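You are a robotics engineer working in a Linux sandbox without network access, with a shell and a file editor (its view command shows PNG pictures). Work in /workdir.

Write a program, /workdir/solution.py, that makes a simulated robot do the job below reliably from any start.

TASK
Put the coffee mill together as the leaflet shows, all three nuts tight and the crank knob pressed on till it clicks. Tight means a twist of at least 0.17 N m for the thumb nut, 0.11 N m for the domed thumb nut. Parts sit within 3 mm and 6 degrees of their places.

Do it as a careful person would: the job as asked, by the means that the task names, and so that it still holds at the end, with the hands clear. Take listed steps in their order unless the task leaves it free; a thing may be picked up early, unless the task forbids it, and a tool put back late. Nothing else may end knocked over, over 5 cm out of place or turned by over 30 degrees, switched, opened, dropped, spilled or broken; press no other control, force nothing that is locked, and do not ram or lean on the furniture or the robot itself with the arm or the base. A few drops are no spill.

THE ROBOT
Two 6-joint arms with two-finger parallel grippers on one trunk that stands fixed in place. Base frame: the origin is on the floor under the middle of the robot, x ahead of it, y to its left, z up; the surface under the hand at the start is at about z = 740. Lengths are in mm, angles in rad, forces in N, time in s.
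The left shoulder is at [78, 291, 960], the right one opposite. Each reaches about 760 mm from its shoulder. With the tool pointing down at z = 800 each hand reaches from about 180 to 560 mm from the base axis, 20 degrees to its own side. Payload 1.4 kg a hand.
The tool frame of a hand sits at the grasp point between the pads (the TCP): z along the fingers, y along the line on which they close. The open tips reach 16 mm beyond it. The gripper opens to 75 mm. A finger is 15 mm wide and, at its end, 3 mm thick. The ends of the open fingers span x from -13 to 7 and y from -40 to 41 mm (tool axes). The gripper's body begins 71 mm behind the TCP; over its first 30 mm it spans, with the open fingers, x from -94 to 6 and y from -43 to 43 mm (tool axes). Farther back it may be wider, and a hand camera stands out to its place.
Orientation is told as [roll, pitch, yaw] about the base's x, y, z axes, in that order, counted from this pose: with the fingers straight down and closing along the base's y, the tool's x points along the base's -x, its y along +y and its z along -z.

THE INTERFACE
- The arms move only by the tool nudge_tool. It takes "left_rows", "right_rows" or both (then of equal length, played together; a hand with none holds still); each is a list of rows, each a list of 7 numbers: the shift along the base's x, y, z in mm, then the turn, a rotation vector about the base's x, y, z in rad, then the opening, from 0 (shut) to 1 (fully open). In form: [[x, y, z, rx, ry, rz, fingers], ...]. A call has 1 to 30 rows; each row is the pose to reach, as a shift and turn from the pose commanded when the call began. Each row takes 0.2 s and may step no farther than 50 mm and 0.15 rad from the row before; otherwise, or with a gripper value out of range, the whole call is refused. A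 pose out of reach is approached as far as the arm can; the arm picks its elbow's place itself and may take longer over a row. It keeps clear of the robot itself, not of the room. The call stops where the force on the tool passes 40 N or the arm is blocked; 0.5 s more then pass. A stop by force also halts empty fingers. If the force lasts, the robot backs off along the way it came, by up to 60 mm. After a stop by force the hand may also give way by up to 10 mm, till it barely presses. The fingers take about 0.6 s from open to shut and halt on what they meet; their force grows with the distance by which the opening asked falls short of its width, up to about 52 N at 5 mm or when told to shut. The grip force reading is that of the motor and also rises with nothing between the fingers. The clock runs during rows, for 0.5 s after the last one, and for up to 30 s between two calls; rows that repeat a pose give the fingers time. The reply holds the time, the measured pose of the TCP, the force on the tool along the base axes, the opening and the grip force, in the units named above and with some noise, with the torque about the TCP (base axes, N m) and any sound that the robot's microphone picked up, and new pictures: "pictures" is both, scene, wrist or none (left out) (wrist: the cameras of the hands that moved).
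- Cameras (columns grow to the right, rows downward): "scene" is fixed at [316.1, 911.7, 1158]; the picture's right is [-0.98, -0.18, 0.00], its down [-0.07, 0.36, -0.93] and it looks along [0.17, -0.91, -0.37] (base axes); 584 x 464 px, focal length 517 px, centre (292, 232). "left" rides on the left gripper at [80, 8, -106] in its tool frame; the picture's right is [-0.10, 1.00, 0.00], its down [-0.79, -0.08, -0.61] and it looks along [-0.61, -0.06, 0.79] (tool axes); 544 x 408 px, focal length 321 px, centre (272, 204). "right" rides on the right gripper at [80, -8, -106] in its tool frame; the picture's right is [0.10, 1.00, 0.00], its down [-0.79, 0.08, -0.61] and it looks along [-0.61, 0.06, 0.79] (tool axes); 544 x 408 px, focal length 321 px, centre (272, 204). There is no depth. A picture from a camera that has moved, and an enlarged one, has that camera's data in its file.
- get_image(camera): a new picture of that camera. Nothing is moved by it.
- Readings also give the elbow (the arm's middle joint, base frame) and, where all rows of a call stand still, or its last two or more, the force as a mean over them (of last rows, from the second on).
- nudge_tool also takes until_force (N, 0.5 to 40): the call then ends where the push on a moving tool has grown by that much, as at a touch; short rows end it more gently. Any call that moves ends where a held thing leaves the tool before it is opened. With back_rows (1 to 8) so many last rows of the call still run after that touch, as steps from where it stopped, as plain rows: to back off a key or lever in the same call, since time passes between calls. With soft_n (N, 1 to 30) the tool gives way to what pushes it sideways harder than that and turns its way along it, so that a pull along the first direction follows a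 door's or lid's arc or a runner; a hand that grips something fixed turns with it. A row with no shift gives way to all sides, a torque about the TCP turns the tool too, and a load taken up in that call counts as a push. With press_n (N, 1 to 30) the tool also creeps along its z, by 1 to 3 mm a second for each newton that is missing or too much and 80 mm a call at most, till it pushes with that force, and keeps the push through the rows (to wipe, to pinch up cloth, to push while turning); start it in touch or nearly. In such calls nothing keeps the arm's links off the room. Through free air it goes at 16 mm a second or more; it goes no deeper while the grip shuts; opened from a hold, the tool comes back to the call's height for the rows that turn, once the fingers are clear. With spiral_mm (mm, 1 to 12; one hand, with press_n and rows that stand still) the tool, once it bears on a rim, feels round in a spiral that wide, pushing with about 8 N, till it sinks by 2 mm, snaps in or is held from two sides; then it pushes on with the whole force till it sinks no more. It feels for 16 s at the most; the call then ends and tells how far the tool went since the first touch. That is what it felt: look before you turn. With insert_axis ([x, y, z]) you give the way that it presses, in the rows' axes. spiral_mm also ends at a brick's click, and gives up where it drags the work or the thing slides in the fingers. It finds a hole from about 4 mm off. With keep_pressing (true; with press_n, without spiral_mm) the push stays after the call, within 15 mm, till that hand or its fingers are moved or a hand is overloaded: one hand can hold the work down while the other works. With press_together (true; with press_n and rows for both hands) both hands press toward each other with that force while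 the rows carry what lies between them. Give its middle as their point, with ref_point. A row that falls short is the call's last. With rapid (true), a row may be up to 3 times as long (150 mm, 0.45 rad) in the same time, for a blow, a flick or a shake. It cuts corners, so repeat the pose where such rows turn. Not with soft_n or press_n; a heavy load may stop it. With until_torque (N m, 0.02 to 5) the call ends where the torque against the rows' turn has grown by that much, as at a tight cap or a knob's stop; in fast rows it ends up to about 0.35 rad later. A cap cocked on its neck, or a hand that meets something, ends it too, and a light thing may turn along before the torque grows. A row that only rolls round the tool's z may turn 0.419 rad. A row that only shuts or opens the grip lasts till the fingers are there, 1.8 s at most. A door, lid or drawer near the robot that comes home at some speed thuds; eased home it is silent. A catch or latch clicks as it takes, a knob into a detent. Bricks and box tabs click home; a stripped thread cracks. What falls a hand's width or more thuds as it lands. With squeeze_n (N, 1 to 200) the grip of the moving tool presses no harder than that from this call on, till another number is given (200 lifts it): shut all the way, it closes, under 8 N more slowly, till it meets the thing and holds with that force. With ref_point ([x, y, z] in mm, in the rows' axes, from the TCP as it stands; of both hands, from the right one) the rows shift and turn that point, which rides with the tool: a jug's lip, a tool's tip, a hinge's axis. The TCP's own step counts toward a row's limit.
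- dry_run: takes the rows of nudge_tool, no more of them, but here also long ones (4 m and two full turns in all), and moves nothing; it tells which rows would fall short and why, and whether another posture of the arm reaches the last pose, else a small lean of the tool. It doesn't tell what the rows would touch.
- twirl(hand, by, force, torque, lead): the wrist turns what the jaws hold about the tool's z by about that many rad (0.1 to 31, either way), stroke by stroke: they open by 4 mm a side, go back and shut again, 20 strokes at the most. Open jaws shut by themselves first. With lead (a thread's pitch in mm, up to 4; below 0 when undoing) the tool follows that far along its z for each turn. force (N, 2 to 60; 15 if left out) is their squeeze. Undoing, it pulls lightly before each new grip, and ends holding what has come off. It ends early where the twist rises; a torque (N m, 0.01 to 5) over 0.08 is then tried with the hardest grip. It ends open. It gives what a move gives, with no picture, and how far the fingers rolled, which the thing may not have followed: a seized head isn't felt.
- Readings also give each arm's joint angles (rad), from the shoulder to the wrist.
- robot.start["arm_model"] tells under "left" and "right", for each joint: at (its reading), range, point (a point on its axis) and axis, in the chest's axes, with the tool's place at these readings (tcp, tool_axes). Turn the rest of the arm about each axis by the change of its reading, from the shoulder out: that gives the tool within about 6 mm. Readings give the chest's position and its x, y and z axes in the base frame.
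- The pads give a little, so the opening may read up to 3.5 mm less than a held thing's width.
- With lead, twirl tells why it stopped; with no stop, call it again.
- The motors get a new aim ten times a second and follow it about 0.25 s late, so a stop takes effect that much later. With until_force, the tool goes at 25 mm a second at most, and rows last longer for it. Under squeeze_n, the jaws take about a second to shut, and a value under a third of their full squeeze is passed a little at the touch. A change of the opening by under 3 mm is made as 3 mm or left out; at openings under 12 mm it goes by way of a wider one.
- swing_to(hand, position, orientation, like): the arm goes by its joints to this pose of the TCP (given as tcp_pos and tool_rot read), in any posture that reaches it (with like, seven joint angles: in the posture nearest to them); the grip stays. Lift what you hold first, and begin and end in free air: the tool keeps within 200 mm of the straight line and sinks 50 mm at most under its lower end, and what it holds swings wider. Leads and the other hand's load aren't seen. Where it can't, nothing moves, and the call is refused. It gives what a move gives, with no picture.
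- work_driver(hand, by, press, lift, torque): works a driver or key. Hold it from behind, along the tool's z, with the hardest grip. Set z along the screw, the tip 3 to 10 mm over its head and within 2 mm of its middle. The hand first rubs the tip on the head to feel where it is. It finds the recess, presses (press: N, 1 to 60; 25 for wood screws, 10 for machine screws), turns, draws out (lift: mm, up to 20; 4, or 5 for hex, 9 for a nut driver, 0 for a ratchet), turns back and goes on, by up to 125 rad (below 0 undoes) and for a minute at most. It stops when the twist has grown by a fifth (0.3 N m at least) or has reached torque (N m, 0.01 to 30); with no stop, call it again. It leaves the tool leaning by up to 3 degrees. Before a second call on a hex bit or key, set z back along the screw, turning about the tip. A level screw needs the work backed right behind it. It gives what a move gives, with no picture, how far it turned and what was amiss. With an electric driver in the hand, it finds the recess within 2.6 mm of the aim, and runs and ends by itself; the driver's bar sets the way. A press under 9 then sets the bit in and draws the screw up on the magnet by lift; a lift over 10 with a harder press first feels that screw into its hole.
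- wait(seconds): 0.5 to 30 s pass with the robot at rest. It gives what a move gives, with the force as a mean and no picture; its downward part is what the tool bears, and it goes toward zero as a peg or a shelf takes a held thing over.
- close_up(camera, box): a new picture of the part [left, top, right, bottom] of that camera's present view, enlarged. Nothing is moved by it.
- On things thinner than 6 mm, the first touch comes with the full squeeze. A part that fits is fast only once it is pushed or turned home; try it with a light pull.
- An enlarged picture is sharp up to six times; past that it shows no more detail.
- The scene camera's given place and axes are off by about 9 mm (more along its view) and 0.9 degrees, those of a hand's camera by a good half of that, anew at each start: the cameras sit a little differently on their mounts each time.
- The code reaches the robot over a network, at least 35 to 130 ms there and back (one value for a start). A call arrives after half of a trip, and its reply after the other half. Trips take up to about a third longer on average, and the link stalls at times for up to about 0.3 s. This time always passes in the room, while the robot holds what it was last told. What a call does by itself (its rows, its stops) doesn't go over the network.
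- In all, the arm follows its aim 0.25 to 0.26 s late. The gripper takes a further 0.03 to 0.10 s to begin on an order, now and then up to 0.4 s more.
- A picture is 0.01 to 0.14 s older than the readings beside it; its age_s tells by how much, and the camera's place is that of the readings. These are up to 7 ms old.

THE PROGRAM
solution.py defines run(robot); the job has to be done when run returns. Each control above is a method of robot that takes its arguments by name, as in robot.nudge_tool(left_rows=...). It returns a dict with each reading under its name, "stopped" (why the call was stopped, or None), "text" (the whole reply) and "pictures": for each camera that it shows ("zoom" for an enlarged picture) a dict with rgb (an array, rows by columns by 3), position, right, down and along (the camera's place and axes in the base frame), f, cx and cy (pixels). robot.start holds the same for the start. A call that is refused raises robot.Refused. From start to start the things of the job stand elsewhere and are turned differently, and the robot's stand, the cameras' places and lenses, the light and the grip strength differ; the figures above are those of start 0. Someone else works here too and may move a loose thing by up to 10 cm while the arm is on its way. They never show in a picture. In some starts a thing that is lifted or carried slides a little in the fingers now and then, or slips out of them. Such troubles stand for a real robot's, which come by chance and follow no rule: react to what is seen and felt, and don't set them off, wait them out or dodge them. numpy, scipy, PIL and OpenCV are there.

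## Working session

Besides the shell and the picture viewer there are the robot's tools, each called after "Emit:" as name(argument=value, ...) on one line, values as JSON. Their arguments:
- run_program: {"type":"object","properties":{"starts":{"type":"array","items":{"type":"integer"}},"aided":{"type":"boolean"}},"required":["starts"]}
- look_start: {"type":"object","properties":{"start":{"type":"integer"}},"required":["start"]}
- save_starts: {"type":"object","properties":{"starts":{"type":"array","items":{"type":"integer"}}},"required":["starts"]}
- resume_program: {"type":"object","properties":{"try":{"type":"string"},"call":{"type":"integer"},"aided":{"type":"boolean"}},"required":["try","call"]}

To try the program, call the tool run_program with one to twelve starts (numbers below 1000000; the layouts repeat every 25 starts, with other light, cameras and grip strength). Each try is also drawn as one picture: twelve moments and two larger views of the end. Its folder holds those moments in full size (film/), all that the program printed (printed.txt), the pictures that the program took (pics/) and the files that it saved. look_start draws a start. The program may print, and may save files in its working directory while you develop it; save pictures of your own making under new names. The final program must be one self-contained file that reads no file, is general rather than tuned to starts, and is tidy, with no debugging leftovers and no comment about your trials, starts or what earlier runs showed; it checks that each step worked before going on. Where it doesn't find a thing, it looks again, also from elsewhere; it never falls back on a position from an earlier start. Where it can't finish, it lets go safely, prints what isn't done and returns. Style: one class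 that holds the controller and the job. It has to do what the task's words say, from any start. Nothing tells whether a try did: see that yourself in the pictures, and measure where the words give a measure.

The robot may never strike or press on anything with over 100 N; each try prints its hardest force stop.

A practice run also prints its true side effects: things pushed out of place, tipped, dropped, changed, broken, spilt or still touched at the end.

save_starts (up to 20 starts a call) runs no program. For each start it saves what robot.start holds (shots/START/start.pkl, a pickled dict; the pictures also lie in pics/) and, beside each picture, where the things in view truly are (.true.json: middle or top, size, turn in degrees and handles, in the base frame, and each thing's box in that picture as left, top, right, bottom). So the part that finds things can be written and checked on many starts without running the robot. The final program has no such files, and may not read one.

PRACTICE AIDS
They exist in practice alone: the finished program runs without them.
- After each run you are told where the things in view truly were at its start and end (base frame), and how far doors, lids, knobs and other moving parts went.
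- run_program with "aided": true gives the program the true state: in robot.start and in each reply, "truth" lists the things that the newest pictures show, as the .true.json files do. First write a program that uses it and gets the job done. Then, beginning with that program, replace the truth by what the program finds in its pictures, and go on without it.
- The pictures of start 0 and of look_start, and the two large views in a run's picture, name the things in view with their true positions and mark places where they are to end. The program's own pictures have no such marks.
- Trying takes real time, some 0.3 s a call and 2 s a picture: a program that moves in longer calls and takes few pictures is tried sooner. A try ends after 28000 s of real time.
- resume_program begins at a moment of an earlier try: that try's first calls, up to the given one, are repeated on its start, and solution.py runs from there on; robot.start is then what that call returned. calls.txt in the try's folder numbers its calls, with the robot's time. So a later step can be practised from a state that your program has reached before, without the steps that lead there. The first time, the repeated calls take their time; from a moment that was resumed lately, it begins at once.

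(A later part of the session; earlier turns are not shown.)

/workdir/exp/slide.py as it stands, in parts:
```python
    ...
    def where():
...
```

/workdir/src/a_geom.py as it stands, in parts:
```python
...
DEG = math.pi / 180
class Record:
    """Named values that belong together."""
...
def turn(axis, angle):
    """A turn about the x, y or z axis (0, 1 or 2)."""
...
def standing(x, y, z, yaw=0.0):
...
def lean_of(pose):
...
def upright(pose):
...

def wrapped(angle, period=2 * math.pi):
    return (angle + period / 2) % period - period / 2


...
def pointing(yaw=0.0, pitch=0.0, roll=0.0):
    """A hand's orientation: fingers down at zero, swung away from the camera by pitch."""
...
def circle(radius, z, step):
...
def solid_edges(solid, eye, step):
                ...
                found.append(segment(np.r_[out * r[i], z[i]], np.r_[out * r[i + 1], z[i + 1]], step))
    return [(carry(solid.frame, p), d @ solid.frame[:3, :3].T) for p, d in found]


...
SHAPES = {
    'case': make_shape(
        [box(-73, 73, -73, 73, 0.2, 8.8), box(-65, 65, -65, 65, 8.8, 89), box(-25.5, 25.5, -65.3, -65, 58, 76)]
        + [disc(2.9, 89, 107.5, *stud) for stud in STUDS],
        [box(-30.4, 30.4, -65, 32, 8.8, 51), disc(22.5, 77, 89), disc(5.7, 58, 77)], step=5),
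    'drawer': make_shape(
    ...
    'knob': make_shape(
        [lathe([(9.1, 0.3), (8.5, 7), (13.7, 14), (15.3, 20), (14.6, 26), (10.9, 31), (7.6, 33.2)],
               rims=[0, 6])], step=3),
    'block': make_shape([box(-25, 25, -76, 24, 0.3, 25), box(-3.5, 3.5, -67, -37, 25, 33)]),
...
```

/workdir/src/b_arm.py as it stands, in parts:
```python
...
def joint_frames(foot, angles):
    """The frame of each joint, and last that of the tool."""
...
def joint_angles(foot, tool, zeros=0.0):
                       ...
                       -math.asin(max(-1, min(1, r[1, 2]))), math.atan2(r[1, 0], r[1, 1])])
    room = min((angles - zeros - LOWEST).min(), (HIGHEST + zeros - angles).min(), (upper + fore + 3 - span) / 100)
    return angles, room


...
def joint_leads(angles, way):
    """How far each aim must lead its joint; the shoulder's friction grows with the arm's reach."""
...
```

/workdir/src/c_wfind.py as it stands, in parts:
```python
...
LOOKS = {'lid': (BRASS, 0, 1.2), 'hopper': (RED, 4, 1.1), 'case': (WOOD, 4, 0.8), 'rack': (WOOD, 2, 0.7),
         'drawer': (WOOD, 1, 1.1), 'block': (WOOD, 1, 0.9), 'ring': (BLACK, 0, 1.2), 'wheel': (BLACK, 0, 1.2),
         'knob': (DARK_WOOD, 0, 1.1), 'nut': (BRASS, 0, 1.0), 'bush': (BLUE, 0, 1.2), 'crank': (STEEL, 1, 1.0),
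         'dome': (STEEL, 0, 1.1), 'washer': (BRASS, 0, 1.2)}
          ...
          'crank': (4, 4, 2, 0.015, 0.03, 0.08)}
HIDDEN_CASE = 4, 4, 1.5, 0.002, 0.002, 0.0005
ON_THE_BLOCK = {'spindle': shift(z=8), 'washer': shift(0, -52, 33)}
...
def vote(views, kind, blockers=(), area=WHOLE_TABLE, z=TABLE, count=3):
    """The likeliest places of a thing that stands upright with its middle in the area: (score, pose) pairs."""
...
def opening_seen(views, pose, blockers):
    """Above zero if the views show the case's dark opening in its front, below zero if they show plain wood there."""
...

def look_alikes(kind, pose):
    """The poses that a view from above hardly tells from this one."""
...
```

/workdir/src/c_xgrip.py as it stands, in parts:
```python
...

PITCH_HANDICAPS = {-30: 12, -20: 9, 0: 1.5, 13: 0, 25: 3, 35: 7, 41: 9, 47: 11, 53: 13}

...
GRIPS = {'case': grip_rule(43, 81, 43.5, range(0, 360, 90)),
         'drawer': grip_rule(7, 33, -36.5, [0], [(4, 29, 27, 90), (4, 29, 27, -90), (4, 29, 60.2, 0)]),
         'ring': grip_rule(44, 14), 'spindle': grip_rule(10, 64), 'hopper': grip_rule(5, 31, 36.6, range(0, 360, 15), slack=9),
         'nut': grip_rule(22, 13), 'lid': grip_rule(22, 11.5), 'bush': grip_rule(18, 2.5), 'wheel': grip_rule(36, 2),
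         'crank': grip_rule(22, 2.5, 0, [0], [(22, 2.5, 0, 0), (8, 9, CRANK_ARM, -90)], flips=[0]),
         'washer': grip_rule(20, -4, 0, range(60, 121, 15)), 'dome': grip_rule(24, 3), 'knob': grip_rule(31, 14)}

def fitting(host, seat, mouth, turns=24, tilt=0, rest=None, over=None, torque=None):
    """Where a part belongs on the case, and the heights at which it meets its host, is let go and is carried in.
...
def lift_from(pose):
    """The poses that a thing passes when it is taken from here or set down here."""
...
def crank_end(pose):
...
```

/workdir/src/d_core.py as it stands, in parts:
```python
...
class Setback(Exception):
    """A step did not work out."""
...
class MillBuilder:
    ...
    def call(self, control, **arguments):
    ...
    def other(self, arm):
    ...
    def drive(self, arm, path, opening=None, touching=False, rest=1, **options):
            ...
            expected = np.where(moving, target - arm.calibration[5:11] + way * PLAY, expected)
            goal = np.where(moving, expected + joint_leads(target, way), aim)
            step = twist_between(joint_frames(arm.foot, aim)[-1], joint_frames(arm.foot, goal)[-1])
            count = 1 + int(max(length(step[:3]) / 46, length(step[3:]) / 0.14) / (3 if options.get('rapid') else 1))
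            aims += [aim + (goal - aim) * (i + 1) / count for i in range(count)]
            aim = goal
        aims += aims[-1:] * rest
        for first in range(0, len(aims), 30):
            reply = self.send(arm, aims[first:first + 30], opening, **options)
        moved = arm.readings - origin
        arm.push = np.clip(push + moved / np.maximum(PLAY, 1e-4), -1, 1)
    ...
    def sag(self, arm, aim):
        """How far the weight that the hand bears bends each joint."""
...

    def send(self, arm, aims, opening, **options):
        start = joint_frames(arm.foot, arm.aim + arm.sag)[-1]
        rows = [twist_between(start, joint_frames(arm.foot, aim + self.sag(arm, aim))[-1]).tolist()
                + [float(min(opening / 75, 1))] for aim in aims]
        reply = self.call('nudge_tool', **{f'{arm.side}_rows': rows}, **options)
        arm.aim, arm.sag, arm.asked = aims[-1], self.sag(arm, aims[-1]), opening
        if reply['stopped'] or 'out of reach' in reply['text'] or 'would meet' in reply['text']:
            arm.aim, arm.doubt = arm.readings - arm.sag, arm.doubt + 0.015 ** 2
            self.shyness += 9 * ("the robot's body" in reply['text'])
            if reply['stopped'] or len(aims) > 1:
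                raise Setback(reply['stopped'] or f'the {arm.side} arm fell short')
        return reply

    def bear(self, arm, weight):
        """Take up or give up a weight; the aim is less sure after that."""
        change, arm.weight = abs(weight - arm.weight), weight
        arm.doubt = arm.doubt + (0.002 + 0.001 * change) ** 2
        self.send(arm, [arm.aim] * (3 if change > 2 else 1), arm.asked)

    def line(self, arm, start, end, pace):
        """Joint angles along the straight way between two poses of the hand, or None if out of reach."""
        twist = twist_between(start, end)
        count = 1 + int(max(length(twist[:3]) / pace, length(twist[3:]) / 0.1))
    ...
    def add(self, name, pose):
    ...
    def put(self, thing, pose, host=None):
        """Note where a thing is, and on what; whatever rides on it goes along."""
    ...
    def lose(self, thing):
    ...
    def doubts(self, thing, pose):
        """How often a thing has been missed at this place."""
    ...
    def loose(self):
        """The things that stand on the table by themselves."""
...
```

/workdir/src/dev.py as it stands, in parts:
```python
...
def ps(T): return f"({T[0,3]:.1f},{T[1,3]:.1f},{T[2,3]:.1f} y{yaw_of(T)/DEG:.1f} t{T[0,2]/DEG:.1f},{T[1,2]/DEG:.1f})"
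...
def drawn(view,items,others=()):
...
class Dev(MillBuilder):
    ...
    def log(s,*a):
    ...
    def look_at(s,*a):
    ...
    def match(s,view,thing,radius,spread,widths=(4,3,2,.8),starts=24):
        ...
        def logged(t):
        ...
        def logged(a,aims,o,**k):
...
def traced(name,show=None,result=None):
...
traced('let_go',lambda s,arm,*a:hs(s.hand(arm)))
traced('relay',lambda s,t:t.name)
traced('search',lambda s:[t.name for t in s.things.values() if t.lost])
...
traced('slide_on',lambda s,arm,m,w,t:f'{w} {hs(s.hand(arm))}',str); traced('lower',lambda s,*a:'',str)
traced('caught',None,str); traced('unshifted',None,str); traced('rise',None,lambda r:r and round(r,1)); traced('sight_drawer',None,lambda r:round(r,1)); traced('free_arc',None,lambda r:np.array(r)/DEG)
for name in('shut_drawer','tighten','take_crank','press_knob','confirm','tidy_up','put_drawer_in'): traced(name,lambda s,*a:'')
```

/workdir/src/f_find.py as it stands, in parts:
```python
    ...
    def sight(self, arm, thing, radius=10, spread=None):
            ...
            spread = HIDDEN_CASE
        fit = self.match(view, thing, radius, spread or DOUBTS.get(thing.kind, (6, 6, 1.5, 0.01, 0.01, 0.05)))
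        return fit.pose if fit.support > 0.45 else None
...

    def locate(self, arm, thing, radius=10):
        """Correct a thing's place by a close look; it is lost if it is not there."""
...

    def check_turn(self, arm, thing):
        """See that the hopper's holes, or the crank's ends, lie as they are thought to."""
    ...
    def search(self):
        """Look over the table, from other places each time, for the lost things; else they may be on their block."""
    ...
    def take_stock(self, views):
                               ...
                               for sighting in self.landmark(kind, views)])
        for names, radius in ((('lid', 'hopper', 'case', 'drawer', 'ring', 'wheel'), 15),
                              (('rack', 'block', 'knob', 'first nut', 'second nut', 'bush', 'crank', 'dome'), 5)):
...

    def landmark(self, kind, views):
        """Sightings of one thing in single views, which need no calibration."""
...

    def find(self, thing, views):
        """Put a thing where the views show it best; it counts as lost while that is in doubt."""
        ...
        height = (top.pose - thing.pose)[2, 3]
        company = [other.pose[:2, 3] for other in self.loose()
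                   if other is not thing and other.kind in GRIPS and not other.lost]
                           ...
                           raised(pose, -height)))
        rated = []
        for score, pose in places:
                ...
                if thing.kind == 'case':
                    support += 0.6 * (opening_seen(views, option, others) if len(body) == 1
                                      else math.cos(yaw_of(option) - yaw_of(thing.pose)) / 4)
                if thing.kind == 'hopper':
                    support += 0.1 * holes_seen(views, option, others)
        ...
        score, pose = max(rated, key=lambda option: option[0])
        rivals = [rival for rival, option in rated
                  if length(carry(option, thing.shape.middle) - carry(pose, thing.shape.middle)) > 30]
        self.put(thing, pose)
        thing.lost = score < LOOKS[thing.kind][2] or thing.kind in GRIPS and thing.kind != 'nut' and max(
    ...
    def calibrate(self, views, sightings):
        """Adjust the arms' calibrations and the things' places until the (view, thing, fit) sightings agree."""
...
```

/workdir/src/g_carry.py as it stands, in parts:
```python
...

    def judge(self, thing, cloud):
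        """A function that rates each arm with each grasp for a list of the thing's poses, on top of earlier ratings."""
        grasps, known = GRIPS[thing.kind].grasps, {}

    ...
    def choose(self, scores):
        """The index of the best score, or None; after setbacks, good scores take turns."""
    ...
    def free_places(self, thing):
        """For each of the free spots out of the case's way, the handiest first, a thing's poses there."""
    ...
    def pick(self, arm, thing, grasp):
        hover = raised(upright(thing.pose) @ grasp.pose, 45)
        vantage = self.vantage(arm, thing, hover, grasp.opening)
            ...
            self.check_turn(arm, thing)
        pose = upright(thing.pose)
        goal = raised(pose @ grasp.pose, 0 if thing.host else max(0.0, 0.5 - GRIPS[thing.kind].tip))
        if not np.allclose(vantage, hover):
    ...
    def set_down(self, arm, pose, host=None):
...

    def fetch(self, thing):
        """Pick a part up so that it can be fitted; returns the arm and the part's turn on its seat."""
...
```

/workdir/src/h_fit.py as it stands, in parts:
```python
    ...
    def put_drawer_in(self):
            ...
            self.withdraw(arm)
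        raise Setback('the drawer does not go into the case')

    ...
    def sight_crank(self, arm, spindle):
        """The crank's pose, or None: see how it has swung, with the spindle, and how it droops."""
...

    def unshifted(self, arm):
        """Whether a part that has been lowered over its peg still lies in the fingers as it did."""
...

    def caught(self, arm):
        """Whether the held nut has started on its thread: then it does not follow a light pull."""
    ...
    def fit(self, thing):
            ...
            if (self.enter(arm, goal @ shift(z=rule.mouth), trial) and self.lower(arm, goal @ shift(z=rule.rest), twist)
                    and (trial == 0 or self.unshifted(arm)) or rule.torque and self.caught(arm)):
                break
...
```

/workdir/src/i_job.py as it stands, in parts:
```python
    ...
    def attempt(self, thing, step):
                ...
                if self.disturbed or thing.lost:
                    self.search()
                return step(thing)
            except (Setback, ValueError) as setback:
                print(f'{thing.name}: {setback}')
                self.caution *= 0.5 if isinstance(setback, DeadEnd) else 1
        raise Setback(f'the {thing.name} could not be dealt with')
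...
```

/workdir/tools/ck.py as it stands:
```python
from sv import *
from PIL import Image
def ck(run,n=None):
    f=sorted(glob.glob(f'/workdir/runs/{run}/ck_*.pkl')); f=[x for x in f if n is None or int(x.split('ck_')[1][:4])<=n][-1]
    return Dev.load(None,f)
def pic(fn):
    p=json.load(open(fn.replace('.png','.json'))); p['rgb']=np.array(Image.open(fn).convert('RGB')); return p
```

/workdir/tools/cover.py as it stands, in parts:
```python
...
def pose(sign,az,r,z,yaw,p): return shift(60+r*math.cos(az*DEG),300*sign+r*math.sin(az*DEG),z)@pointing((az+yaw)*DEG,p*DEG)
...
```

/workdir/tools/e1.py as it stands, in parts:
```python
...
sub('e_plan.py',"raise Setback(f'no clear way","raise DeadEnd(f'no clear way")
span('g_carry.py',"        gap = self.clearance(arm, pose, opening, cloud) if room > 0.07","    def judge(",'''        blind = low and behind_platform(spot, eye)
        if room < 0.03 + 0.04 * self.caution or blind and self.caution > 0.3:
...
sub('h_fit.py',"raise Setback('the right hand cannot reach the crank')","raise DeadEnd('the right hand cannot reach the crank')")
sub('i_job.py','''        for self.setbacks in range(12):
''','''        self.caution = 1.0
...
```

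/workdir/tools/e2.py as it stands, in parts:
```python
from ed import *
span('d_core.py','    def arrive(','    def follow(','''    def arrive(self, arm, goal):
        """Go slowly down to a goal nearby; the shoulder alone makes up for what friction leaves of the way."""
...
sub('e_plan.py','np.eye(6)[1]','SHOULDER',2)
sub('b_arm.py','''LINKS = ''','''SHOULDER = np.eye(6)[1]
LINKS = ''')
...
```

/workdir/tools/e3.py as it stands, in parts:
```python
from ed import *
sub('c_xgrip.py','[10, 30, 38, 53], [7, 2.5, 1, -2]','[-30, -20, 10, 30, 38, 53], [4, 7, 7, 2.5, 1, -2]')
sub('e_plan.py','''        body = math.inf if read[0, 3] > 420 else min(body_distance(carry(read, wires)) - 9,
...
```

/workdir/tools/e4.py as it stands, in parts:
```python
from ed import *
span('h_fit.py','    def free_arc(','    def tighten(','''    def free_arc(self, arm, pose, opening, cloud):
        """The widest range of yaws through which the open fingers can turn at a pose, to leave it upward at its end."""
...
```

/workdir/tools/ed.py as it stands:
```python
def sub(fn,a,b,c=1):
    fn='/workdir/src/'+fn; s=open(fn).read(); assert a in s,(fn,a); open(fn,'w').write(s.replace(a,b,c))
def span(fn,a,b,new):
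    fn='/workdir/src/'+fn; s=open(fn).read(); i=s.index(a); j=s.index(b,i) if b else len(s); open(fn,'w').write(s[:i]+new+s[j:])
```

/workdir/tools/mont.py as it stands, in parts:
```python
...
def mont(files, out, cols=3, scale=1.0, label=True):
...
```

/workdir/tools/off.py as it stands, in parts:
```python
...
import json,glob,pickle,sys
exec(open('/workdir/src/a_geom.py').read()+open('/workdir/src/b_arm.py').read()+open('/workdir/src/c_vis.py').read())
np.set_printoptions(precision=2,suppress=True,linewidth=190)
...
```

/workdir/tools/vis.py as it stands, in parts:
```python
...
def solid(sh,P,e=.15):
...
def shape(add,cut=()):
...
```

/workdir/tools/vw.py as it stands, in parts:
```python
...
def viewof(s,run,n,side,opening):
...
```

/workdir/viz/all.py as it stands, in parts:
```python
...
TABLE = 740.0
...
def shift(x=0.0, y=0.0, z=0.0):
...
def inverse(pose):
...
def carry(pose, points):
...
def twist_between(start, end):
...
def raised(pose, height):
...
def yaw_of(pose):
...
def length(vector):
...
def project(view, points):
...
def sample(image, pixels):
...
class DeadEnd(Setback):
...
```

```bash
cd /workdir/tools; cat > /tmp/p1.py <<'EOF'
from ed import *
# --- arm
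sub('b_arm.py',"(upper + fore + 3 - span) / 100","(upper + fore - 3 - span) / 100")
sub('c_xgrip.py',"41: 9, 47: 11, 53: 13}","41: 9, 44: 10, 48: 11, 52: 13, 56: 14}")
# --- send
sub('d_core.py',"""            goal = np.where(moving, expected + joint_leads(target, way), aim)
            step = twist_between(joint_frames(arm.foot, aim)[-1], joint_frames(arm.foot, goal)[-1])
            count = 1 + int(max(length(step[:3]) / 46, length(step[3:]) / 0.14) / (3 if options.get('rapid') else 1))
            aims += [aim + (goal - aim) * (i + 1) / count for i in range(count)]
            aim = goal
        aims += aims[-1:] * rest
        for first in range(0, len(aims), 30):
            reply = self.send(arm, aims[first:first + 30], opening, **options)
""","""            aim = np.where(moving, expected + joint_leads(target, way), aim)
            aims.append(aim)
        reply = self.send(arm, aims + [aim] * rest, opening, **options)
""")
span('d_core.py',"    def send(self","    def bear(self",'''    def send(self, arm, aims, opening, **options):
        """Command joint aims, with the sag made up for, in rows and calls of a length that the robot takes."""
        commands, stride = [arm.aim + arm.sag], 3 if options.get('rapid') else 1
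        for aim in aims:
            last, goal = commands[-1], aim + self.sag(arm, aim)
            step = twist_between(joint_frames(arm.foot, last)[-1], joint_frames(arm.foot, goal)[-1])
            count = 1 + int(max(length(step[:3]) / 46, length(step[3:]) / 0.14) / stride)
            commands += list(np.linspace(last, goal, count + 1)[1:])
        for first in range(0, len(commands) - 1, 30):
            start, *poses = [joint_frames(arm.foot, command)[-1] for command in commands[first:first + 31]]
            rows = [twist_between(start, pose).tolist() + [float(min(opening / 75, 1))] for pose in poses]
            reply = self.call('nudge_tool', **{f'{arm.side}_rows': rows}, **options)
            arm.sag, arm.asked = self.sag(arm, aims[-1]), opening
            arm.aim = commands[first + len(rows)] - arm.sag
            if reply['stopped'] or 'out of reach' in reply['text'] or 'would meet' in reply['text']:
                arm.aim, arm.doubt = arm.readings - arm.sag, arm.doubt + 0.015 ** 2
                self.shyness += 9 * ("the robot's body" in reply['text'])
                if reply['stopped'] or len(aims) > 1:
                    raise Setback(reply['stopped'] or f'the {arm.side} arm fell short')
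        return reply

''')
# --- stock
span('f_find.py',"        for names, radius in ((('lid'","    def landmark(",'''        self.enlist(views, ('lid', 'hopper', 'case', 'drawer', 'ring', 'wheel'), 15)
        self.enlist(views, ('rack', 'block', 'knob', 'first nut', 'second nut', 'bush', 'crank', 'dome'), 5)
        self.enlist(views, [thing.name for thing in self.loose() if thing.lost or LOOKS[thing.kind][1]], 5)

    def enlist(self, views, names, radius):
        """Find the named things afresh, and calibrate by all that shows within `radius` mm of its place."""
        for name in names:
            thing = self.add(name, shift(z=-1e3))
            if name == 'block':
                for rider, seat in ON_THE_BLOCK.items():
                    self.put(self.add(rider, thing.pose), thing.pose @ seat, thing)
            self.find(thing, views)
        fits = [(view, thing, self.match(view, thing, radius, (8, 8, 4, 0.02, 0.02, 0.05), (4, 2.5, 1.5), 1))
                for view in views for thing in self.loose() if not thing.lost and thing.kind != 'rack']
        self.calibrate(views, [found for found in fits if found[2].support > 0.7 and found[2].count > 20])
        for thing in self.loose():
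            self.put(thing, thing.pose)

''')
span('f_find.py',"        company = [other.pose","        rated = []",'''        places = [(score - 0.1 * self.doubts(thing, pose) - np.clip(self.stray(thing, pose), 0, 150) / 500,
                   raised(pose, -height)) for score, pose in vote(views, top.kind, others, z=TABLE + height)]
''')
sub('f_find.py',"""                    support += 0.6 * (opening_seen(views, option, others) if len(body) == 1
                                      else math.cos(yaw_of(option) - yaw_of(thing.pose)) / 4)
""","""                    support += 0.6 * opening_seen(views, option, others) if len(body) == 1 else 0
                    support += 0.15 * math.cos(yaw_of(option) - yaw_of(thing.pose)) if self.seen else 0
""")
sub('f_find.py',"""        rivals = [rival for rival, option in rated
                  if length(carry(option, thing.shape.middle) - carry(pose, thing.shape.middle)) > 30]
""","""        rivals = [rival for rival, option in rated if thing.kind == 'case' and option is not pose
                  or length(carry(option, thing.shape.middle) - carry(pose, thing.shape.middle)) > 30]
""")
sub('f_find.py',"    def find(self, thing, views):",'''    def stray(self, thing, pose):
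        """By how much a place lies too far from the other parts to be likely for this one."""
        if self.seen:
            return -self.on_bench(pose[:3, 3]) - 60
        company = [length((pose - other.pose)[:2, 3]) for other in self.loose()
                   if other is not thing and other.kind in GRIPS and not other.lost]
        return min(company) - 140 if len(company) > 4 else 0

    def find(self, thing, views):''')
sub('h_fit.py',"        raise Setback('the drawer does not go into the case')","        self.lose(case)\n        raise Setback('the drawer does not go into the case')")
# --- peg checks
span('h_fit.py',"    def unshifted(self","    def caught(self",'''    def threaded(self, arm, trial):
        """Whether the lowered part shows round its peg, and has not gone beside it or up between the fingers."""
        thing = arm.held
        if thing.kind == 'knob':
            crank = self.sight_crank(arm, self.things['spindle'].pose)
            if crank is not None and length((crank_end(crank) - thing.pose)[:2, 3]) > 8 + self.setbacks:
                return False
        if thing.kind in ('ring', 'spindle', 'hopper') or trial == 0 and thing.kind != 'washer':
            return True
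        view = self.look_at(arm, thing, 6)
        fit = view and self.match(view, thing, 4, (2, 2, 2, 0.04, 0.04, 0.04))
        return (fit and fit.support > 0.45 and length((fit.pose - thing.pose)[:3, 3]) < 5
                and (thing.kind != 'washer' or peg_seen(view, fit.pose) > 0.7 * 0.8 ** self.setbacks))

''')
sub('h_fit.py',"(trial == 0 or self.unshifted(arm))","self.threaded(arm, trial)")
sub('dev.py',"traced('unshifted'","traced('threaded'")
sub('c_wfind.py',"def look_alikes(",'''def peg_seen(view, washer):
    """How much more brass shows before the washer's hole than behind it, where a peg in the hole hides it."""
    toward = (view.camera - washer)[:3, 3] * (1, 1, 0)
    points = washer[:3, 3] + (0, 0, 3) + np.outer([5.5, 7, 8.5, -4.5, -5.5, -6.5], toward / length(toward))
    _, green, blue = np.log(sample(cv2.blur(view.rgb, (5, 5)), project(view, points)[None])[0] + 4.0).T
    return (green - blue)[:3].mean() - (green - blue)[3:].mean()


def look_alikes(''')
EOF
python /tmp/p1.py 2>&1 || (cd /workdir/tools; PYTHONPATH=/workdir/tools python /tmp/p1.py)
cd /workdir; grep -n "unshifted" src/*.py | head; python - <<'EOF'
import re,glob,collections
import numpy as np
D=collections.defaultdict(list)
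for f in glob.glob('/workdir/runs/04[679]_start*/log.txt'):
    prev=''
    for l in open(f):
        m=re.match(r'\[(\d+) \d+s\] *see (\w) ([a-z ]+?)(\*?) ([\d.]+)/(\d+) d .*\(([-\d.]+),([-\d.]+),([-\d.]+) y',l)
        if m and not m[4] and float(m[9])<748: D[m[3].split()[-1]].append((float(m[5]),f.split('/')[-2],m[1]))
for k,v in D.items():
    v.sort(); print(k,len(v),np.percentile([x[0] for x in v],[5,25,50]).round(2),v[:5])
EOF
```

```text
Traceback (most recent call last):
  File "/tmp/p1.py", line 1, in <module>
    from ed import *
ModuleNotFoundError: No module named 'ed'
drawer 72 [0.66 0.71 0.74] [(0.31, '046_start113', '84'), (0.51, '047_start122', '101'), (0.64, '047_start106', '28'), (0.66, '046_start115', '45'), (0.66, '046_start116', '65')]
case 1755 [0.59 0.68 0.74] [(0.31, '049_start128', '440'), (0.36, '049_start126', '100'), (0.38, '049_start126', '98'), (0.41, '049_start126', '1136'), (0.44, '046_start113', '179')]
ring 51 [0.91 0.94 0.96] [(0.86, '049_start130', '95'), (0.87, '049_start134', '117'), (0.9, '046_start112', '129'), (0.92, '049_start138', '89'), (0.92, '049_start147', '42')]
hopper 38 [0.68 0.72 0.74] [(0.57, '047_start103', '216'), (0.68, '049_start129', '236'), (0.68, '049_start130', '150'), (0.68, '049_start148', '169'), (0.69, '049_start130', '166')]
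nut 140 [0.92 0.94 0.96] [(0.11, '049_start125', '407'), (0.22, '049_start125', '467'), (0.24, '049_start125', '436'), (0.9, '049_start147', '353'), (0.91, '049_start135', '302')]
lid 47 [0.85 0.89 0.92] [(0.79, '047_start113', '427'), (0.82, '046_start113', '580'), (0.85, '049_start138', '533'), (0.86, '047_start100', '42'), (0.88, '046_start110', '469')]
bush 44 [0.85 0.98 0.99] [(0.24, '049_start148', '460'), (0.29, '049_start148', '473'), (0.83, '047_start123', '426'), (0.94, '049_start148', '486'), (0.96, '046_start117', '461')]
wheel 51 [0.9  0.93 0.94] [(0.86, '049_start130', '487'), (0.87, '049_start132', '538'), (0.89, '047_start121', '485'), (0.9, '049_start126', '800'), (0.9, '049_start135', '476')]
crank 59 [0.67 0.74 0.78] [(0.34, '047_start113', '519'), (0.36, '046_start113', '787'), (0.67, '049_start130', '533'), (0.67, '049_start130', '556'), (0.67, '049_start130', '665')]
dome 56 [0.85 0.9  0.93] [(0.84, '049_start134', '714'), (0.85, '049_start126', '159'), (0.85, '049_start134', '699'), (0.85, '049_start138', '730'), (0.87, '046_start109', '843')]
knob 48 [0.41 0.64 0.75] [(0.25, '049_start126', '1189'), (0.29, '049_start126', '1239'), (0.41, '049_start126', '999'), (0.42, '049_start126', '1026'), (0.42, '049_start126', '1162')]
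spindle 1 [0.26 0.26 0.26] [(0.26, '046_start115', '168')]
```

```bash
cd /workdir/tools; cat > /tmp/p2.py <<'EOF'
from ed import *
sub('a_geom.py',"def wrapped(",'''def fallen(pose):
    return lean_of(pose) > 0.6


def resting(pose):
    """The pose of a thing on the table, rid of what a fit leaves of a tilt: it stands, or lies with its y level."""
    return standing(*pose[:3, 3], math.atan2(-pose[0, 1], pose[1, 1])) @ turn(1, lean_of(pose) * fallen(pose))


def wrapped(''')
sub('c_xgrip.py',"def fitting(",'''# Round parts that can fall over: the height of their waist, and the tilts (degrees) at which they come to rest.
STANCES = {'knob': (20, (0, 73, 97, 126, 180)), 'nut': (18, (0, 90, 180)), 'dome': (7, (0, 90, 132)),
           'bush': (5, (0, 90)), 'ring': (12, (0, 90))}


def tipped(kind, place, tilt):
    """A round part's pose at a tilt (degrees), with its waist over the place and its lowest point on the table."""
    pose = turn(1, tilt * DEG) @ shift(z=-STANCES[kind][0])
    return standing(*place[:2, 3], TABLE + 0.3 - carry(pose, SHAPES[kind].skin)[:, 2].min(), yaw_of(place)) @ pose


def waist_grasps(kind):
    """Grasps across a round part's waist, from all round."""
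    width = GRIPS[kind].width
    return [Record(pose=shift(z=STANCES[kind][0]) @ turn(1, angle * DEG) @ pointing(flip) @ shift(-2, 0, -10),
                   width=width, opening=width + 16, handicap=0) for angle in range(0, 360, 5) for flip in (0, math.pi)]


def fitting(''')
span('f_find.py',"    def locate(self","    def check_turn(",'''    def sight_stance(self, arm, thing, radius):
        """The pose at which a close look shows a round part, standing or fallen over, or None."""
        view, body, others = self.look_at(arm, thing, radius + 10), self.body(thing), self.scenery(thing)
        if view is None:
            return None
        fit = self.match(view, thing, radius, LYING if fallen(thing.pose) else STANDING)
        if fit.support < 0.8:
            waist, tilts = STANCES[thing.kind]
            place = shift(*carry(thing.pose, (0, 0, waist)))
            poses = [tipped(thing.kind, place @ turn(2, heading * DEG), tilt)
                     for tilt in tilts for heading in range(0, 360, 15 if tilt % 180 else 360)]
            rough = [refine(view, body, seek(view, body, pose, radius + 8, others), LYING, others, (3,)) for pose in poses]
            fits = [refine(view, body, rival.pose, LYING, others, (3, 2, 0.8), starts=24)
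                    for rival in sorted(rough, key=lambda rival: -rival.support)[:6]]
            best = max(fits, key=lambda rival: rival.support - 0.08 * fallen(rival.pose))
            if best.support > max(0.55, fit.support + 0.08):
                fit = best
        return fit.pose if fit.support > 0.5 else None

    def locate(self, arm, thing, radius=10):
        """Correct a thing's place by a close look; it is lost if it is not there."""
        radius += min(8 * self.doubts(thing, thing.pose), 24)
        pose = (self.sight_stance if thing.kind in STANCES and not thing.host else self.sight)(arm, thing, radius)
        if pose is None:
            self.lose(thing)
            raise Setback(f'the {thing.name} is not where it was')
        thing.lost, before = False, thing.pose
        self.put(thing, pose, thing.host)
        if length((pose - before)[:3, 2]) > 0.4:
            raise Setback(f'the {thing.name} has tipped')

''')
sub('f_find.py',"DOUBTS.get(thing.kind, (6, 6, 1.5, 0.01, 0.01, 0.05))","DOUBTS.get(thing.kind, STANDING)")
sub('c_wfind.py',"HIDDEN_CASE =","STANDING, LYING = (6, 6, 1.5, 0.01, 0.01, 0.05), (3, 3, 3, 0.12, 0.06, 0.001)\nHIDDEN_CASE =")
sub('g_carry.py',"    def judge(self, thing, cloud):","    def judge(self, thing, cloud, grasps=None):")
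sub('g_carry.py',"grasps, known = GRIPS[thing.kind].grasps, {}","grasps, known = grasps or GRIPS[thing.kind].grasps, {}")
sub('g_carry.py',"hover = raised(upright(thing.pose) @ grasp.pose, 45)","hover = raised(resting(thing.pose) @ grasp.pose, 45)")
sub('g_carry.py',"        pose = upright(thing.pose)\n        goal","        pose = resting(thing.pose)\n        goal")
sub('g_carry.py',"    def fetch(self, thing):",'''    def turn_up(self, thing):
        """Set a fallen part down on a free spot, as near to upright as a hand can turn it in one go."""
        grasps, lean = waist_grasps(thing.kind), lean_of(thing.pose) / DEG
        judge = self.judge(thing, self.cloud(thing), grasps)
        taking, spots = judge(lift_from(resting(thing.pose))), list(itertools.islice(self.free_places(thing), 6))
        for tilt, places in itertools.product((0, 10, *STANCES[thing.kind][1][1:]), spots):
            goals = [tipped(thing.kind, place, tilt) for place in places]
            index = tilt < lean + 10 and self.choose([judge(lift_from(goal), taking) for goal in goals])
            if index:
                self.pick(self.arms[index[1]], thing, grasps[index[2]])
                return self.set_down(self.arms[index[1]], goals[index[0]])
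        raise DeadEnd(f'neither hand can stand the {thing.name} up')

    def stand_up(self, thing):
        for _ in range(4):
            self.turn_up(thing)
            if not fallen(thing.pose):
                return
        raise Setback(f'the {thing.name} does not stay upright')

    def fetch(self, thing):''')
sub('i_job.py',"""                    self.search()
""","""                    self.search()
                for part in self.loose():
                    if fallen(part.pose):
                        self.stand_up(part)
""")
sub('dev.py',"traced('relay'","traced('turn_up',lambda s,t:f'{t.name} {ps(t.pose)} lean {lean_of(t.pose)/DEG:.0f}'); traced('sight_stance',None,lambda p:p is not None and f'{ps(p)} lean {lean_of(p)/DEG:.0f}')\ntraced('relay'")
EOF
PYTHONPATH=/workdir/tools python /tmp/p2.py
cat > x1.py <<'EOF'
from vw import *
run=sys.argv[1]; fs=[]
L=[l for l in logged(run) if l.name=='knob' and not l.held and l.pose[2,3]<760][:int(sys.argv[2])]
for l in L:
    s=ck(run,l.n); a=s.arms[l.side=='r']; v=viewof(s,run,l.n,l.side,47); k=s.things['knob']; s.put(k,standing(*l.pose[:2,3],TABLE))
    s.look_at=lambda *a:v; s.log=lambda *a:None; s.__class__=MillBuilder
    t=time.time(); p=s.sight_stance(a,k,10); print(l.n,l.support,p is not None and (ps(p),round(lean_of(p)/DEG),round(refine(v,s.body(k),p,LYING,s.scenery(k),(.8,)).support,2)),l.truth,round(time.time()-t,1))
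    if p is not None: s.put(k,p)
    cv2.imwrite(f'/workdir/viz/s{l.n}.jpg',drawn(v,[(k.shape,k.pose)],s.scenery(k))); fs.append(f'/workdir/viz/s{l.n}.jpg')
os.system('python /workdir/tools/mont.py /workdir/viz/m.png 4 0.6 '+' '.join(fs))
EOF
python x1.py 049_start126 8
```

```text
999 0.41 ('(539.0,-146.4,770.0 y-79.6 t9.8,-45.6)', 125, np.float64(0.87)) (543.0, -151.0, 730.0, -36.0, 126.0) 3.3
1026 0.42 ('(538.0,-144.4,769.9 y-79.3 t9.9,-45.6)', 125, np.float64(0.88)) (543.0, -151.0, 730.0, -36.0, 126.0) 3.4
1052 0.48 ('(541.6,-145.5,767.6 y-81.1 t9.0,-45.9)', 125, np.float64(0.92)) (543.0, -151.0, 730.0, -36.0, 126.0) 3.0
1147 0.6 ('(534.3,-157.7,769.2 y-37.2 t36.2,-30.4)', 124, np.float64(0.96)) (545.0, -155.0, 730.0, -79.0, 126.0) 3.6
1162 0.42 ('(535.3,-152.1,769.3 y-50.0 t26.2,-35.8)', 129, np.float64(1.0)) (545.0, -155.0, 730.0, -79.0, 126.0) 2.9
1189 0.25 False (545.0, -155.0, 730.0, -79.0, 126.0) 2.1
1239 0.29 False (545.0, -155.0, 730.0, -79.0, 126.0) 4.5
1266 0.56 ('(534.1,-154.9,769.8 y-37.4 t36.0,-30.4)', 125, np.float64(0.93)) (545.0, -155.0, 730.0, -79.0, 126.0) 3.7
```

View /workdir/viz/m.png

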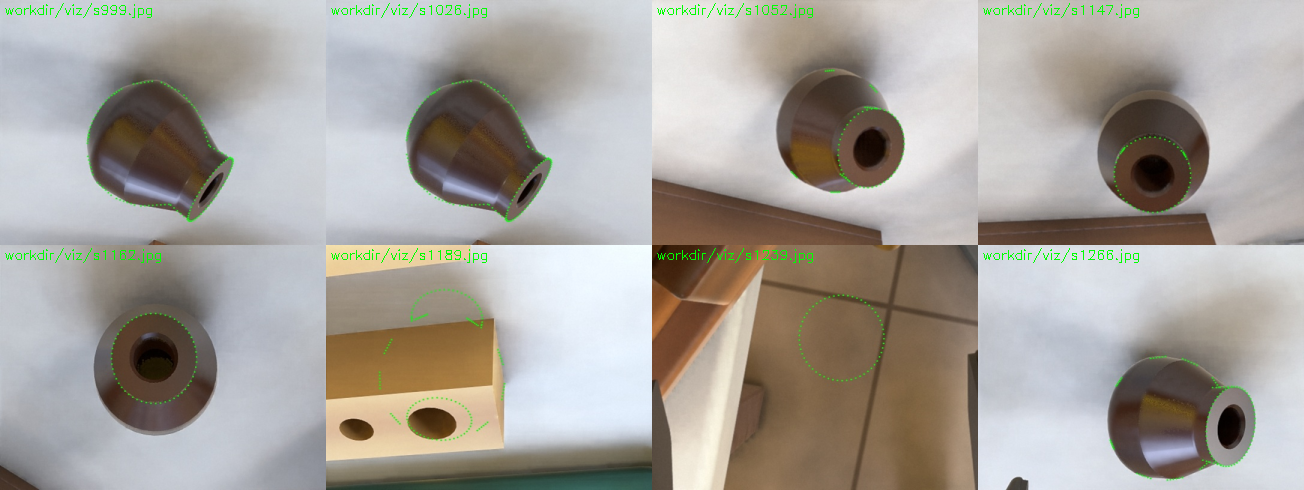

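```bash
cd /workdir/tools; cat > x2.py <<'EOF'
from vw import *
R=collections.defaultdict(list) if 0 else {}
for run in ['049_start129','049_start130','049_start132','049_start133','049_start135','049_start138','049_start147','049_start148']:
    L=logged(run)
    for name in ('knob','dome','hopper'):
        for l in [l for l in L if l.name==name and not l.held and l.pose[2,3]<760][:1]+[l for l in L if l.name==name and l.held][:2]:
            s=ck(run,l.n); s.__class__=MillBuilder; a=s.arms[l.side=='r']; k=s.things[name]
            v=viewof(s,run,l.n,l.side,GRIPS[name].width+(-1 if l.held else 14)); s.put(k,l.pose)
            f=s.match(v,k,2,(4,4,2.5,.07,.07,.01) if l.held else STANDING)
            R.setdefault((name,l.held),[]).append((round(f.support*100),f.count,round(length((f.pose-l.pose)[:3,3]),1)))
for k,v in R.items(): print(k,' '.join('%d/%d/%.1f'%x for x in v))
EOF
python x2.py
cat > /tmp/p3.py <<'EOF'
from ed import *
sub('a_geom.py',"""    return [(carry(solid.frame, p), d @""","""        for i in sorted(set(range(1, len(r) - 1)) - set(solid.rims)):
            points, directions = circle(r[i], z[i], step)
            outward, up = ((eye - points) * points)[:, :2].sum(1) / r[i], eye[2] - z[i]
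            below, above = (outward * (z[j + 1] - z[j]) > up * (r[j + 1] - r[j]) for j in (i - 1, i))
            found.append((points[below != above], directions[below != above]))
    return [(carry(solid.frame, p), d @""")
EOF
PYTHONPATH=/workdir/tools python /tmp/p3.py; python x2.py; python x1.py 049_start126 8
```

```text
('knob', False) 94/192/3.7 91/193/4.2 78/190/2.0 95/190/1.1 70/218/2.7 52/102/0.8 89/195/2.4 82/188/1.1
('knob', True) 82/238/3.1 76/237/2.5 81/229/1.0 84/234/2.9 89/236/1.1 90/237/1.7 94/229/1.2 74/232/2.3 90/253/3.4 85/253/1.7 69/151/2.5 71/136/1.4 85/181/0.3 95/255/2.3 92/238/0.9 86/236/2.0
('dome', False) 92/356/5.3 91/354/5.6 96/368/2.9 97/370/2.5 92/357/2.7 84/364/2.7 87/366/3.0 96/369/2.3
('dome', True) 89/259/4.8 95/262/2.9 95/266/0.1 94/264/3.5 84/270/0.1 94/269/1.5 91/289/0.9 91/289/2.1 91/279/1.9 95/276/1.7 87/272/2.5 92/268/0.8 93/303/0.7 96/304/3.0 90/274/1.4 84/269/1.8
('hopper', False) 68/659/2.0 68/625/1.3 71/640/0.5 78/638/1.5 75/635/1.6 73/596/2.1 73/641/0.5 68/691/1.6
('hopper', True) 76/723/0.3 74/718/1.7 75/616/0.8 64/623/4.3 69/661/1.5 72/660/3.3 81/565/3.5 80/532/1.7 81/564/0.1 79/539/2.0 71/646/2.5 79/629/3.0 66/729/3.7 68/710/1.8 78/544/4.0 78/524/2.8
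('knob', False) 85/344/3.6 85/345/4.1 77/342/2.0 87/344/1.0 73/336/3.0 78/306/2.3 84/343/2.4 81/334/1.1
('knob', True) 80/339/3.1 77/334/2.5 77/337/1.1 84/342/2.9 90/333/1.3 84/340/1.6 93/341/1.3 75/345/2.7 89/309/3.4 85/305/1.6 81/323/3.8 63/315/8.0 82/306/0.5 91/341/2.6 91/334/1.1 88/335/2.6
('dome', False) 92/390/5.3 91/390/5.6 95/411/2.7 98/405/2.4 91/396/2.8 89/402/3.3 89/410/3.4 96/409/2.3
('dome', True) 82/298/4.7 93/300/2.9 86/307/0.2 93/302/3.7 84/311/0.6 88/308/1.7 92/335/1.1 94/336/2.3 89/321/2.0 94/313/1.8 87/310/2.3 88/308/0.7 93/345/0.7 94/346/3.0 90/319/1.6 81/309/1.7
('hopper', False) 66/690/2.0 68/649/1.3 69/668/0.5 75/671/1.5 72/666/1.6 72/624/2.2 71/664/0.5 67/724/1.6
('hopper', True) 74/754/0.3 73/749/1.7 75/626/0.3 64/634/4.3 68/678/1.5 71/675/3.3 78/585/3.6 79/548/1.7 80/583/0.1 78/557/2.0 72/664/2.5 78/647/3.0 66/744/3.7 69/728/1.9 78/560/4.0 78/542/2.8
999 0.41 ('(539.1,-146.3,769.9 y-79.6 t9.8,-45.6)', 125, np.float64(0.85)) (543.0, -151.0, 730.0, -36.0, 126.0) 4.3
1026 0.42 ('(538.1,-144.3,769.7 y-79.3 t10.0,-45.6)', 125, np.float64(0.86)) (543.0, -151.0, 730.0, -36.0, 126.0) 4.2
1052 0.48 ('(541.7,-145.6,767.5 y-80.8 t9.1,-45.7)', 126, np.float64(0.9)) (543.0, -151.0, 730.0, -36.0, 126.0) 3.4
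1147 0.6 ('(536.6,-159.8,768.0 y-39.5 t36.0,-31.9)', 123, np.float64(0.87)) (545.0, -155.0, 730.0, -79.0, 126.0) 3.7
1162 0.42 ('(538.2,-154.9,764.8 y-36.4 t35.7,-29.5)', 126, np.float64(0.81)) (545.0, -155.0, 730.0, -79.0, 126.0) 3.3
1189 0.25 False (545.0, -155.0, 730.0, -79.0, 126.0) 2.4
1239 0.29 False (545.0, -155.0, 730.0, -79.0, 126.0) 4.4
1266 0.56 ('(534.5,-154.7,769.3 y-37.0 t36.0,-30.2)', 125, np.float64(0.91)) (545.0, -155.0, 730.0, -79.0, 126.0) 4.3
```

```bash
cd /workdir/tools; cat > x3.py <<'EOF'
from vw import *
fs=[]
for run in ['049_start138','049_start130']:
    L=logged(run); name='knob'
    for l in [l for l in L if l.name==name and not l.held and l.pose[2,3]<760][:1]+[l for l in L if l.name==name and l.held][:2]:
        s=ck(run,l.n); s.__class__=MillBuilder; a=s.arms[l.side=='r']; k=s.things[name]
        v=viewof(s,run,l.n,l.side,GRIPS[name].width+(-1 if l.held else 14)); s.put(k,l.pose)
        f=s.match(v,k,2,(4,4,2.5,.07,.07,.01) if l.held else STANDING); print(run,l.n,l.held,ps(l.pose),ps(f.pose),f.support,l.truth,(inverse(v.tool)@f.pose)[:3,3])
        cv2.imwrite(f'/workdir/viz/s{l.n}.jpg',drawn(v,[(k.shape,f.pose)],s.scenery(k))); fs.append(f'/workdir/viz/s{l.n}.jpg')
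os.system('python /workdir/tools/mont.py /workdir/viz/m.png 3 0.9 '+' '.join(fs))
EOF
python x3.py
```

```text
049_start138 837 False (198.4,-143.7,740.1 y0.0 t0.0,0.0) (199.3,-144.1,742.1 y-0.0 t0.2,-0.0) 0.7810457516339869 (207.0, -144.0, 740.0, -101.0, 0.0) [-14.1   0.   72.8]
049_start138 844 True (199.8,-140.3,785.3 y-0.3 t-1.1,-1.4) (199.7,-141.8,788.8 y-0.3 t4.7,4.1) 0.8080495356037152 (208.0, -140.0, 785.0, -101.0, 0.0) [-2.5  0.3 26. ]
049_start138 846 True (240.1,-63.0,779.9 y14.7 t1.5,-3.5) (242.1,-55.8,782.6 y14.4 t-4.1,-13.9) 0.6317460317460317 (245.0, -56.0, 778.0, -86.0, 2.0) [-6.8 -3.2 23.7]
049_start130 847 False (350.1,-114.2,743.8 y0.0 t-0.1,0.5) (346.6,-116.4,743.4 y0.0 t-0.2,0.9) 0.8492753623188406 (353.0, -106.0, 740.0, 56.0, 0.0) [14.   4.2 70.8]
049_start130 854 True (349.7,-112.2,786.1 y0.2 t0.1,1.2) (349.1,-113.0,785.6 y0.2 t0.4,1.0) 0.7655786350148368 (353.0, -103.0, 782.0, 56.0, 1.0) [ 6.  -0.2 32.2]
049_start130 856 True (331.3,83.1,933.1 y22.8 t-3.5,-9.3) (329.8,80.8,932.1 y22.8 t-3.4,-9.4) 0.8391812865497076 (328.0, 88.0, 926.0, 79.0, 10.0) [ 6.2 -0.3 31.8]
```

View /workdir/viz/m.png

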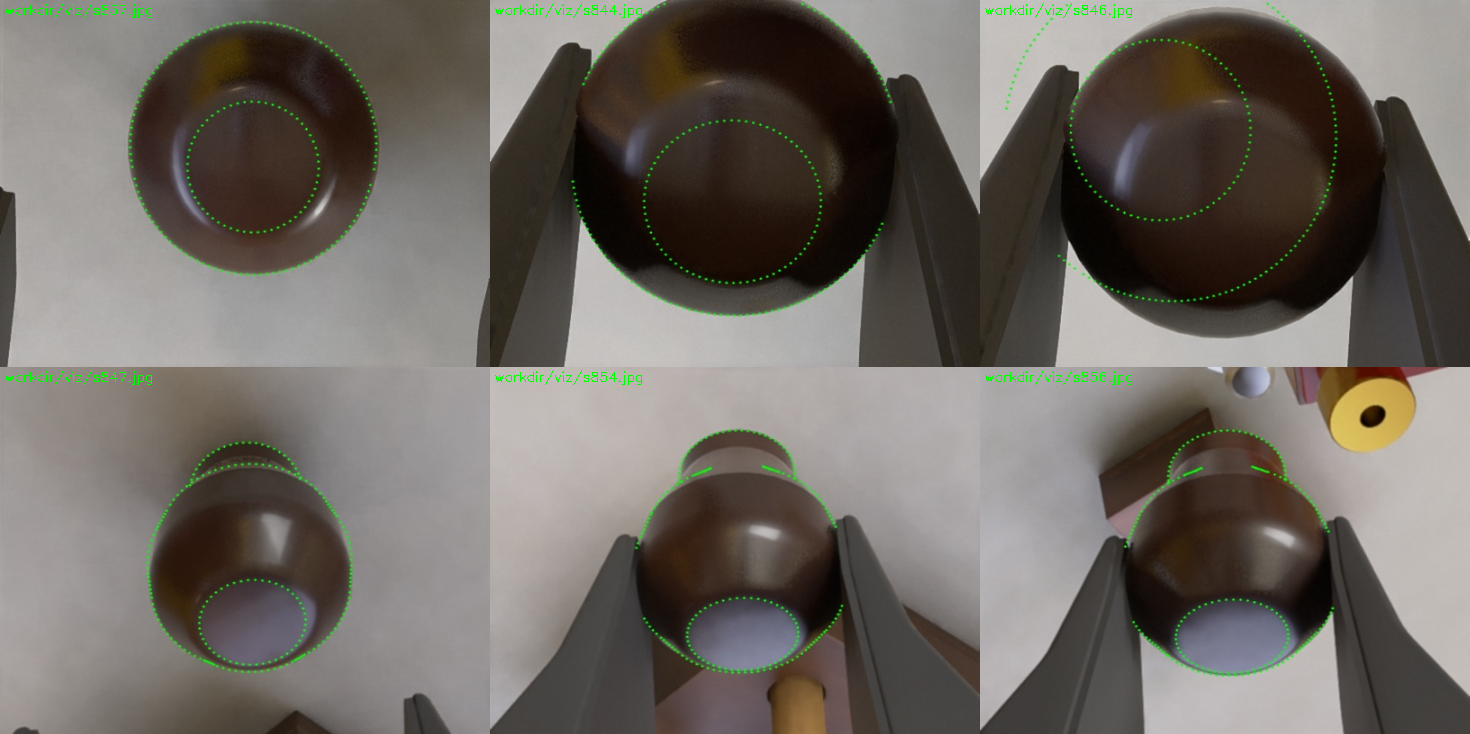

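```bash
cd /workdir/tools; cat > /tmp/p4.py <<'EOF'
from ed import *
sub('a_geom.py',"""(15.3, 20), (14.6, 26), (10.9, 31), (7.6, 33.2)],
               rims=[0, 6])], step=3),""","""(15.3, 20), (14.6, 26), (9.1, 33.2)], rims=[0, 5])],
        step=3),""")
EOF
PYTHONPATH=/workdir/tools python /tmp/p4.py; sed -i 's/k=s.things\[name\]$/k=s.things[name]; k.shape=SHAPES[name]/' x2.py x3.py; sed -i "s/k=s.things\['knob'\];/k=s.things['knob']; k.shape=SHAPES['knob'];/" x1.py; python x2.py | head -2;  python x1.py 049_start126 8; python x3.py
```

```text
('knob', False) 79/352/3.5 81/352/4.1 82/353/2.0 81/355/0.9 63/324/4.6 91/329/2.9 80/345/2.4 77/342/1.1
('knob', True) 79/311/5.3 72/317/3.4 78/317/1.9 81/308/5.5 86/324/2.6 83/323/3.3 86/313/4.6 82/320/5.8 87/286/4.8 88/285/3.1 94/346/3.5 55/332/4.4 87/322/4.7 88/342/4.3 87/324/3.4 77/323/4.4
999 0.41 ('(541.2,-145.3,768.0 y-78.8 t10.1,-45.4)', 126, np.float64(0.76)) (543.0, -151.0, 730.0, -36.0, 126.0) 4.1
1026 0.42 ('(540.3,-143.4,767.9 y-69.6 t10.3,-45.4)', 126, np.float64(0.74)) (543.0, -151.0, 730.0, -36.0, 126.0) 4.2
1052 0.48 ('(541.7,-145.6,767.5 y-80.8 t9.1,-45.7)', 126, np.float64(0.9)) (543.0, -151.0, 730.0, -36.0, 126.0) 3.9
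1147 0.6 ('(536.6,-159.8,768.0 y-39.5 t36.0,-31.9)', 123, np.float64(0.87)) (545.0, -155.0, 730.0, -79.0, 126.0) 4.3
1162 0.42 ('(538.2,-154.9,764.8 y-36.4 t35.7,-29.5)', 126, np.float64(0.81)) (545.0, -155.0, 730.0, -79.0, 126.0) 3.3
1189 0.25 ('(415.1,-444.7,771.1 y88.9 t1.0,56.7)', 99, np.float64(0.55)) (545.0, -155.0, 730.0, -79.0, 126.0) 2.5
1239 0.29 False (545.0, -155.0, 730.0, -79.0, 126.0) 5.8
1266 0.56 ('(534.4,-154.8,769.5 y-37.2 t36.0,-30.2)', 125, np.float64(0.88)) (545.0, -155.0, 730.0, -79.0, 126.0) 4.6
049_start138 837 False (198.4,-143.7,740.1 y0.0 t0.0,0.0) (199.2,-144.1,742.9 y-0.0 t-0.2,-0.3) 0.9088145896656535 (207.0, -144.0, 740.0, -101.0, 0.0) [-13.8   0.1  72.1]
049_start138 844 True (199.8,-140.3,785.3 y-0.3 t-1.1,-1.4) (201.5,-139.2,788.2 y-0.3 t-0.3,-2.7) 0.9421965317919075 (208.0, -140.0, 785.0, -101.0, 0.0) [-5.6  0.9 25.5]
049_start138 846 True (240.1,-63.0,779.9 y14.7 t1.5,-3.5) (240.1,-58.7,780.8 y14.6 t-2.0,-6.4) 0.5542168674698795 (245.0, -56.0, 778.0, -86.0, 2.0) [-4.2 -2.8 26.7]
049_start130 847 False (350.1,-114.2,743.8 y0.0 t-0.1,0.5) (346.7,-116.4,743.3 y-0.0 t-0.4,0.9) 0.8125 (353.0, -106.0, 740.0, 56.0, 0.0) [14.   4.2 70.9]
049_start130 854 True (349.7,-112.2,786.1 y0.2 t0.1,1.2) (349.4,-113.4,784.7 y0.2 t2.3,-1.2) 0.7760252365930599 (353.0, -103.0, 782.0, 56.0, 1.0) [ 5.8 -0.3 33.2]
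049_start130 856 True (331.3,83.1,933.1 y22.8 t-3.5,-9.3) (332.0,80.4,928.4 y23.2 t0.8,-11.2) 0.8051948051948052 (328.0, 88.0, 926.0, 79.0, 10.0) [ 4.8 -0.5 35.8]
```

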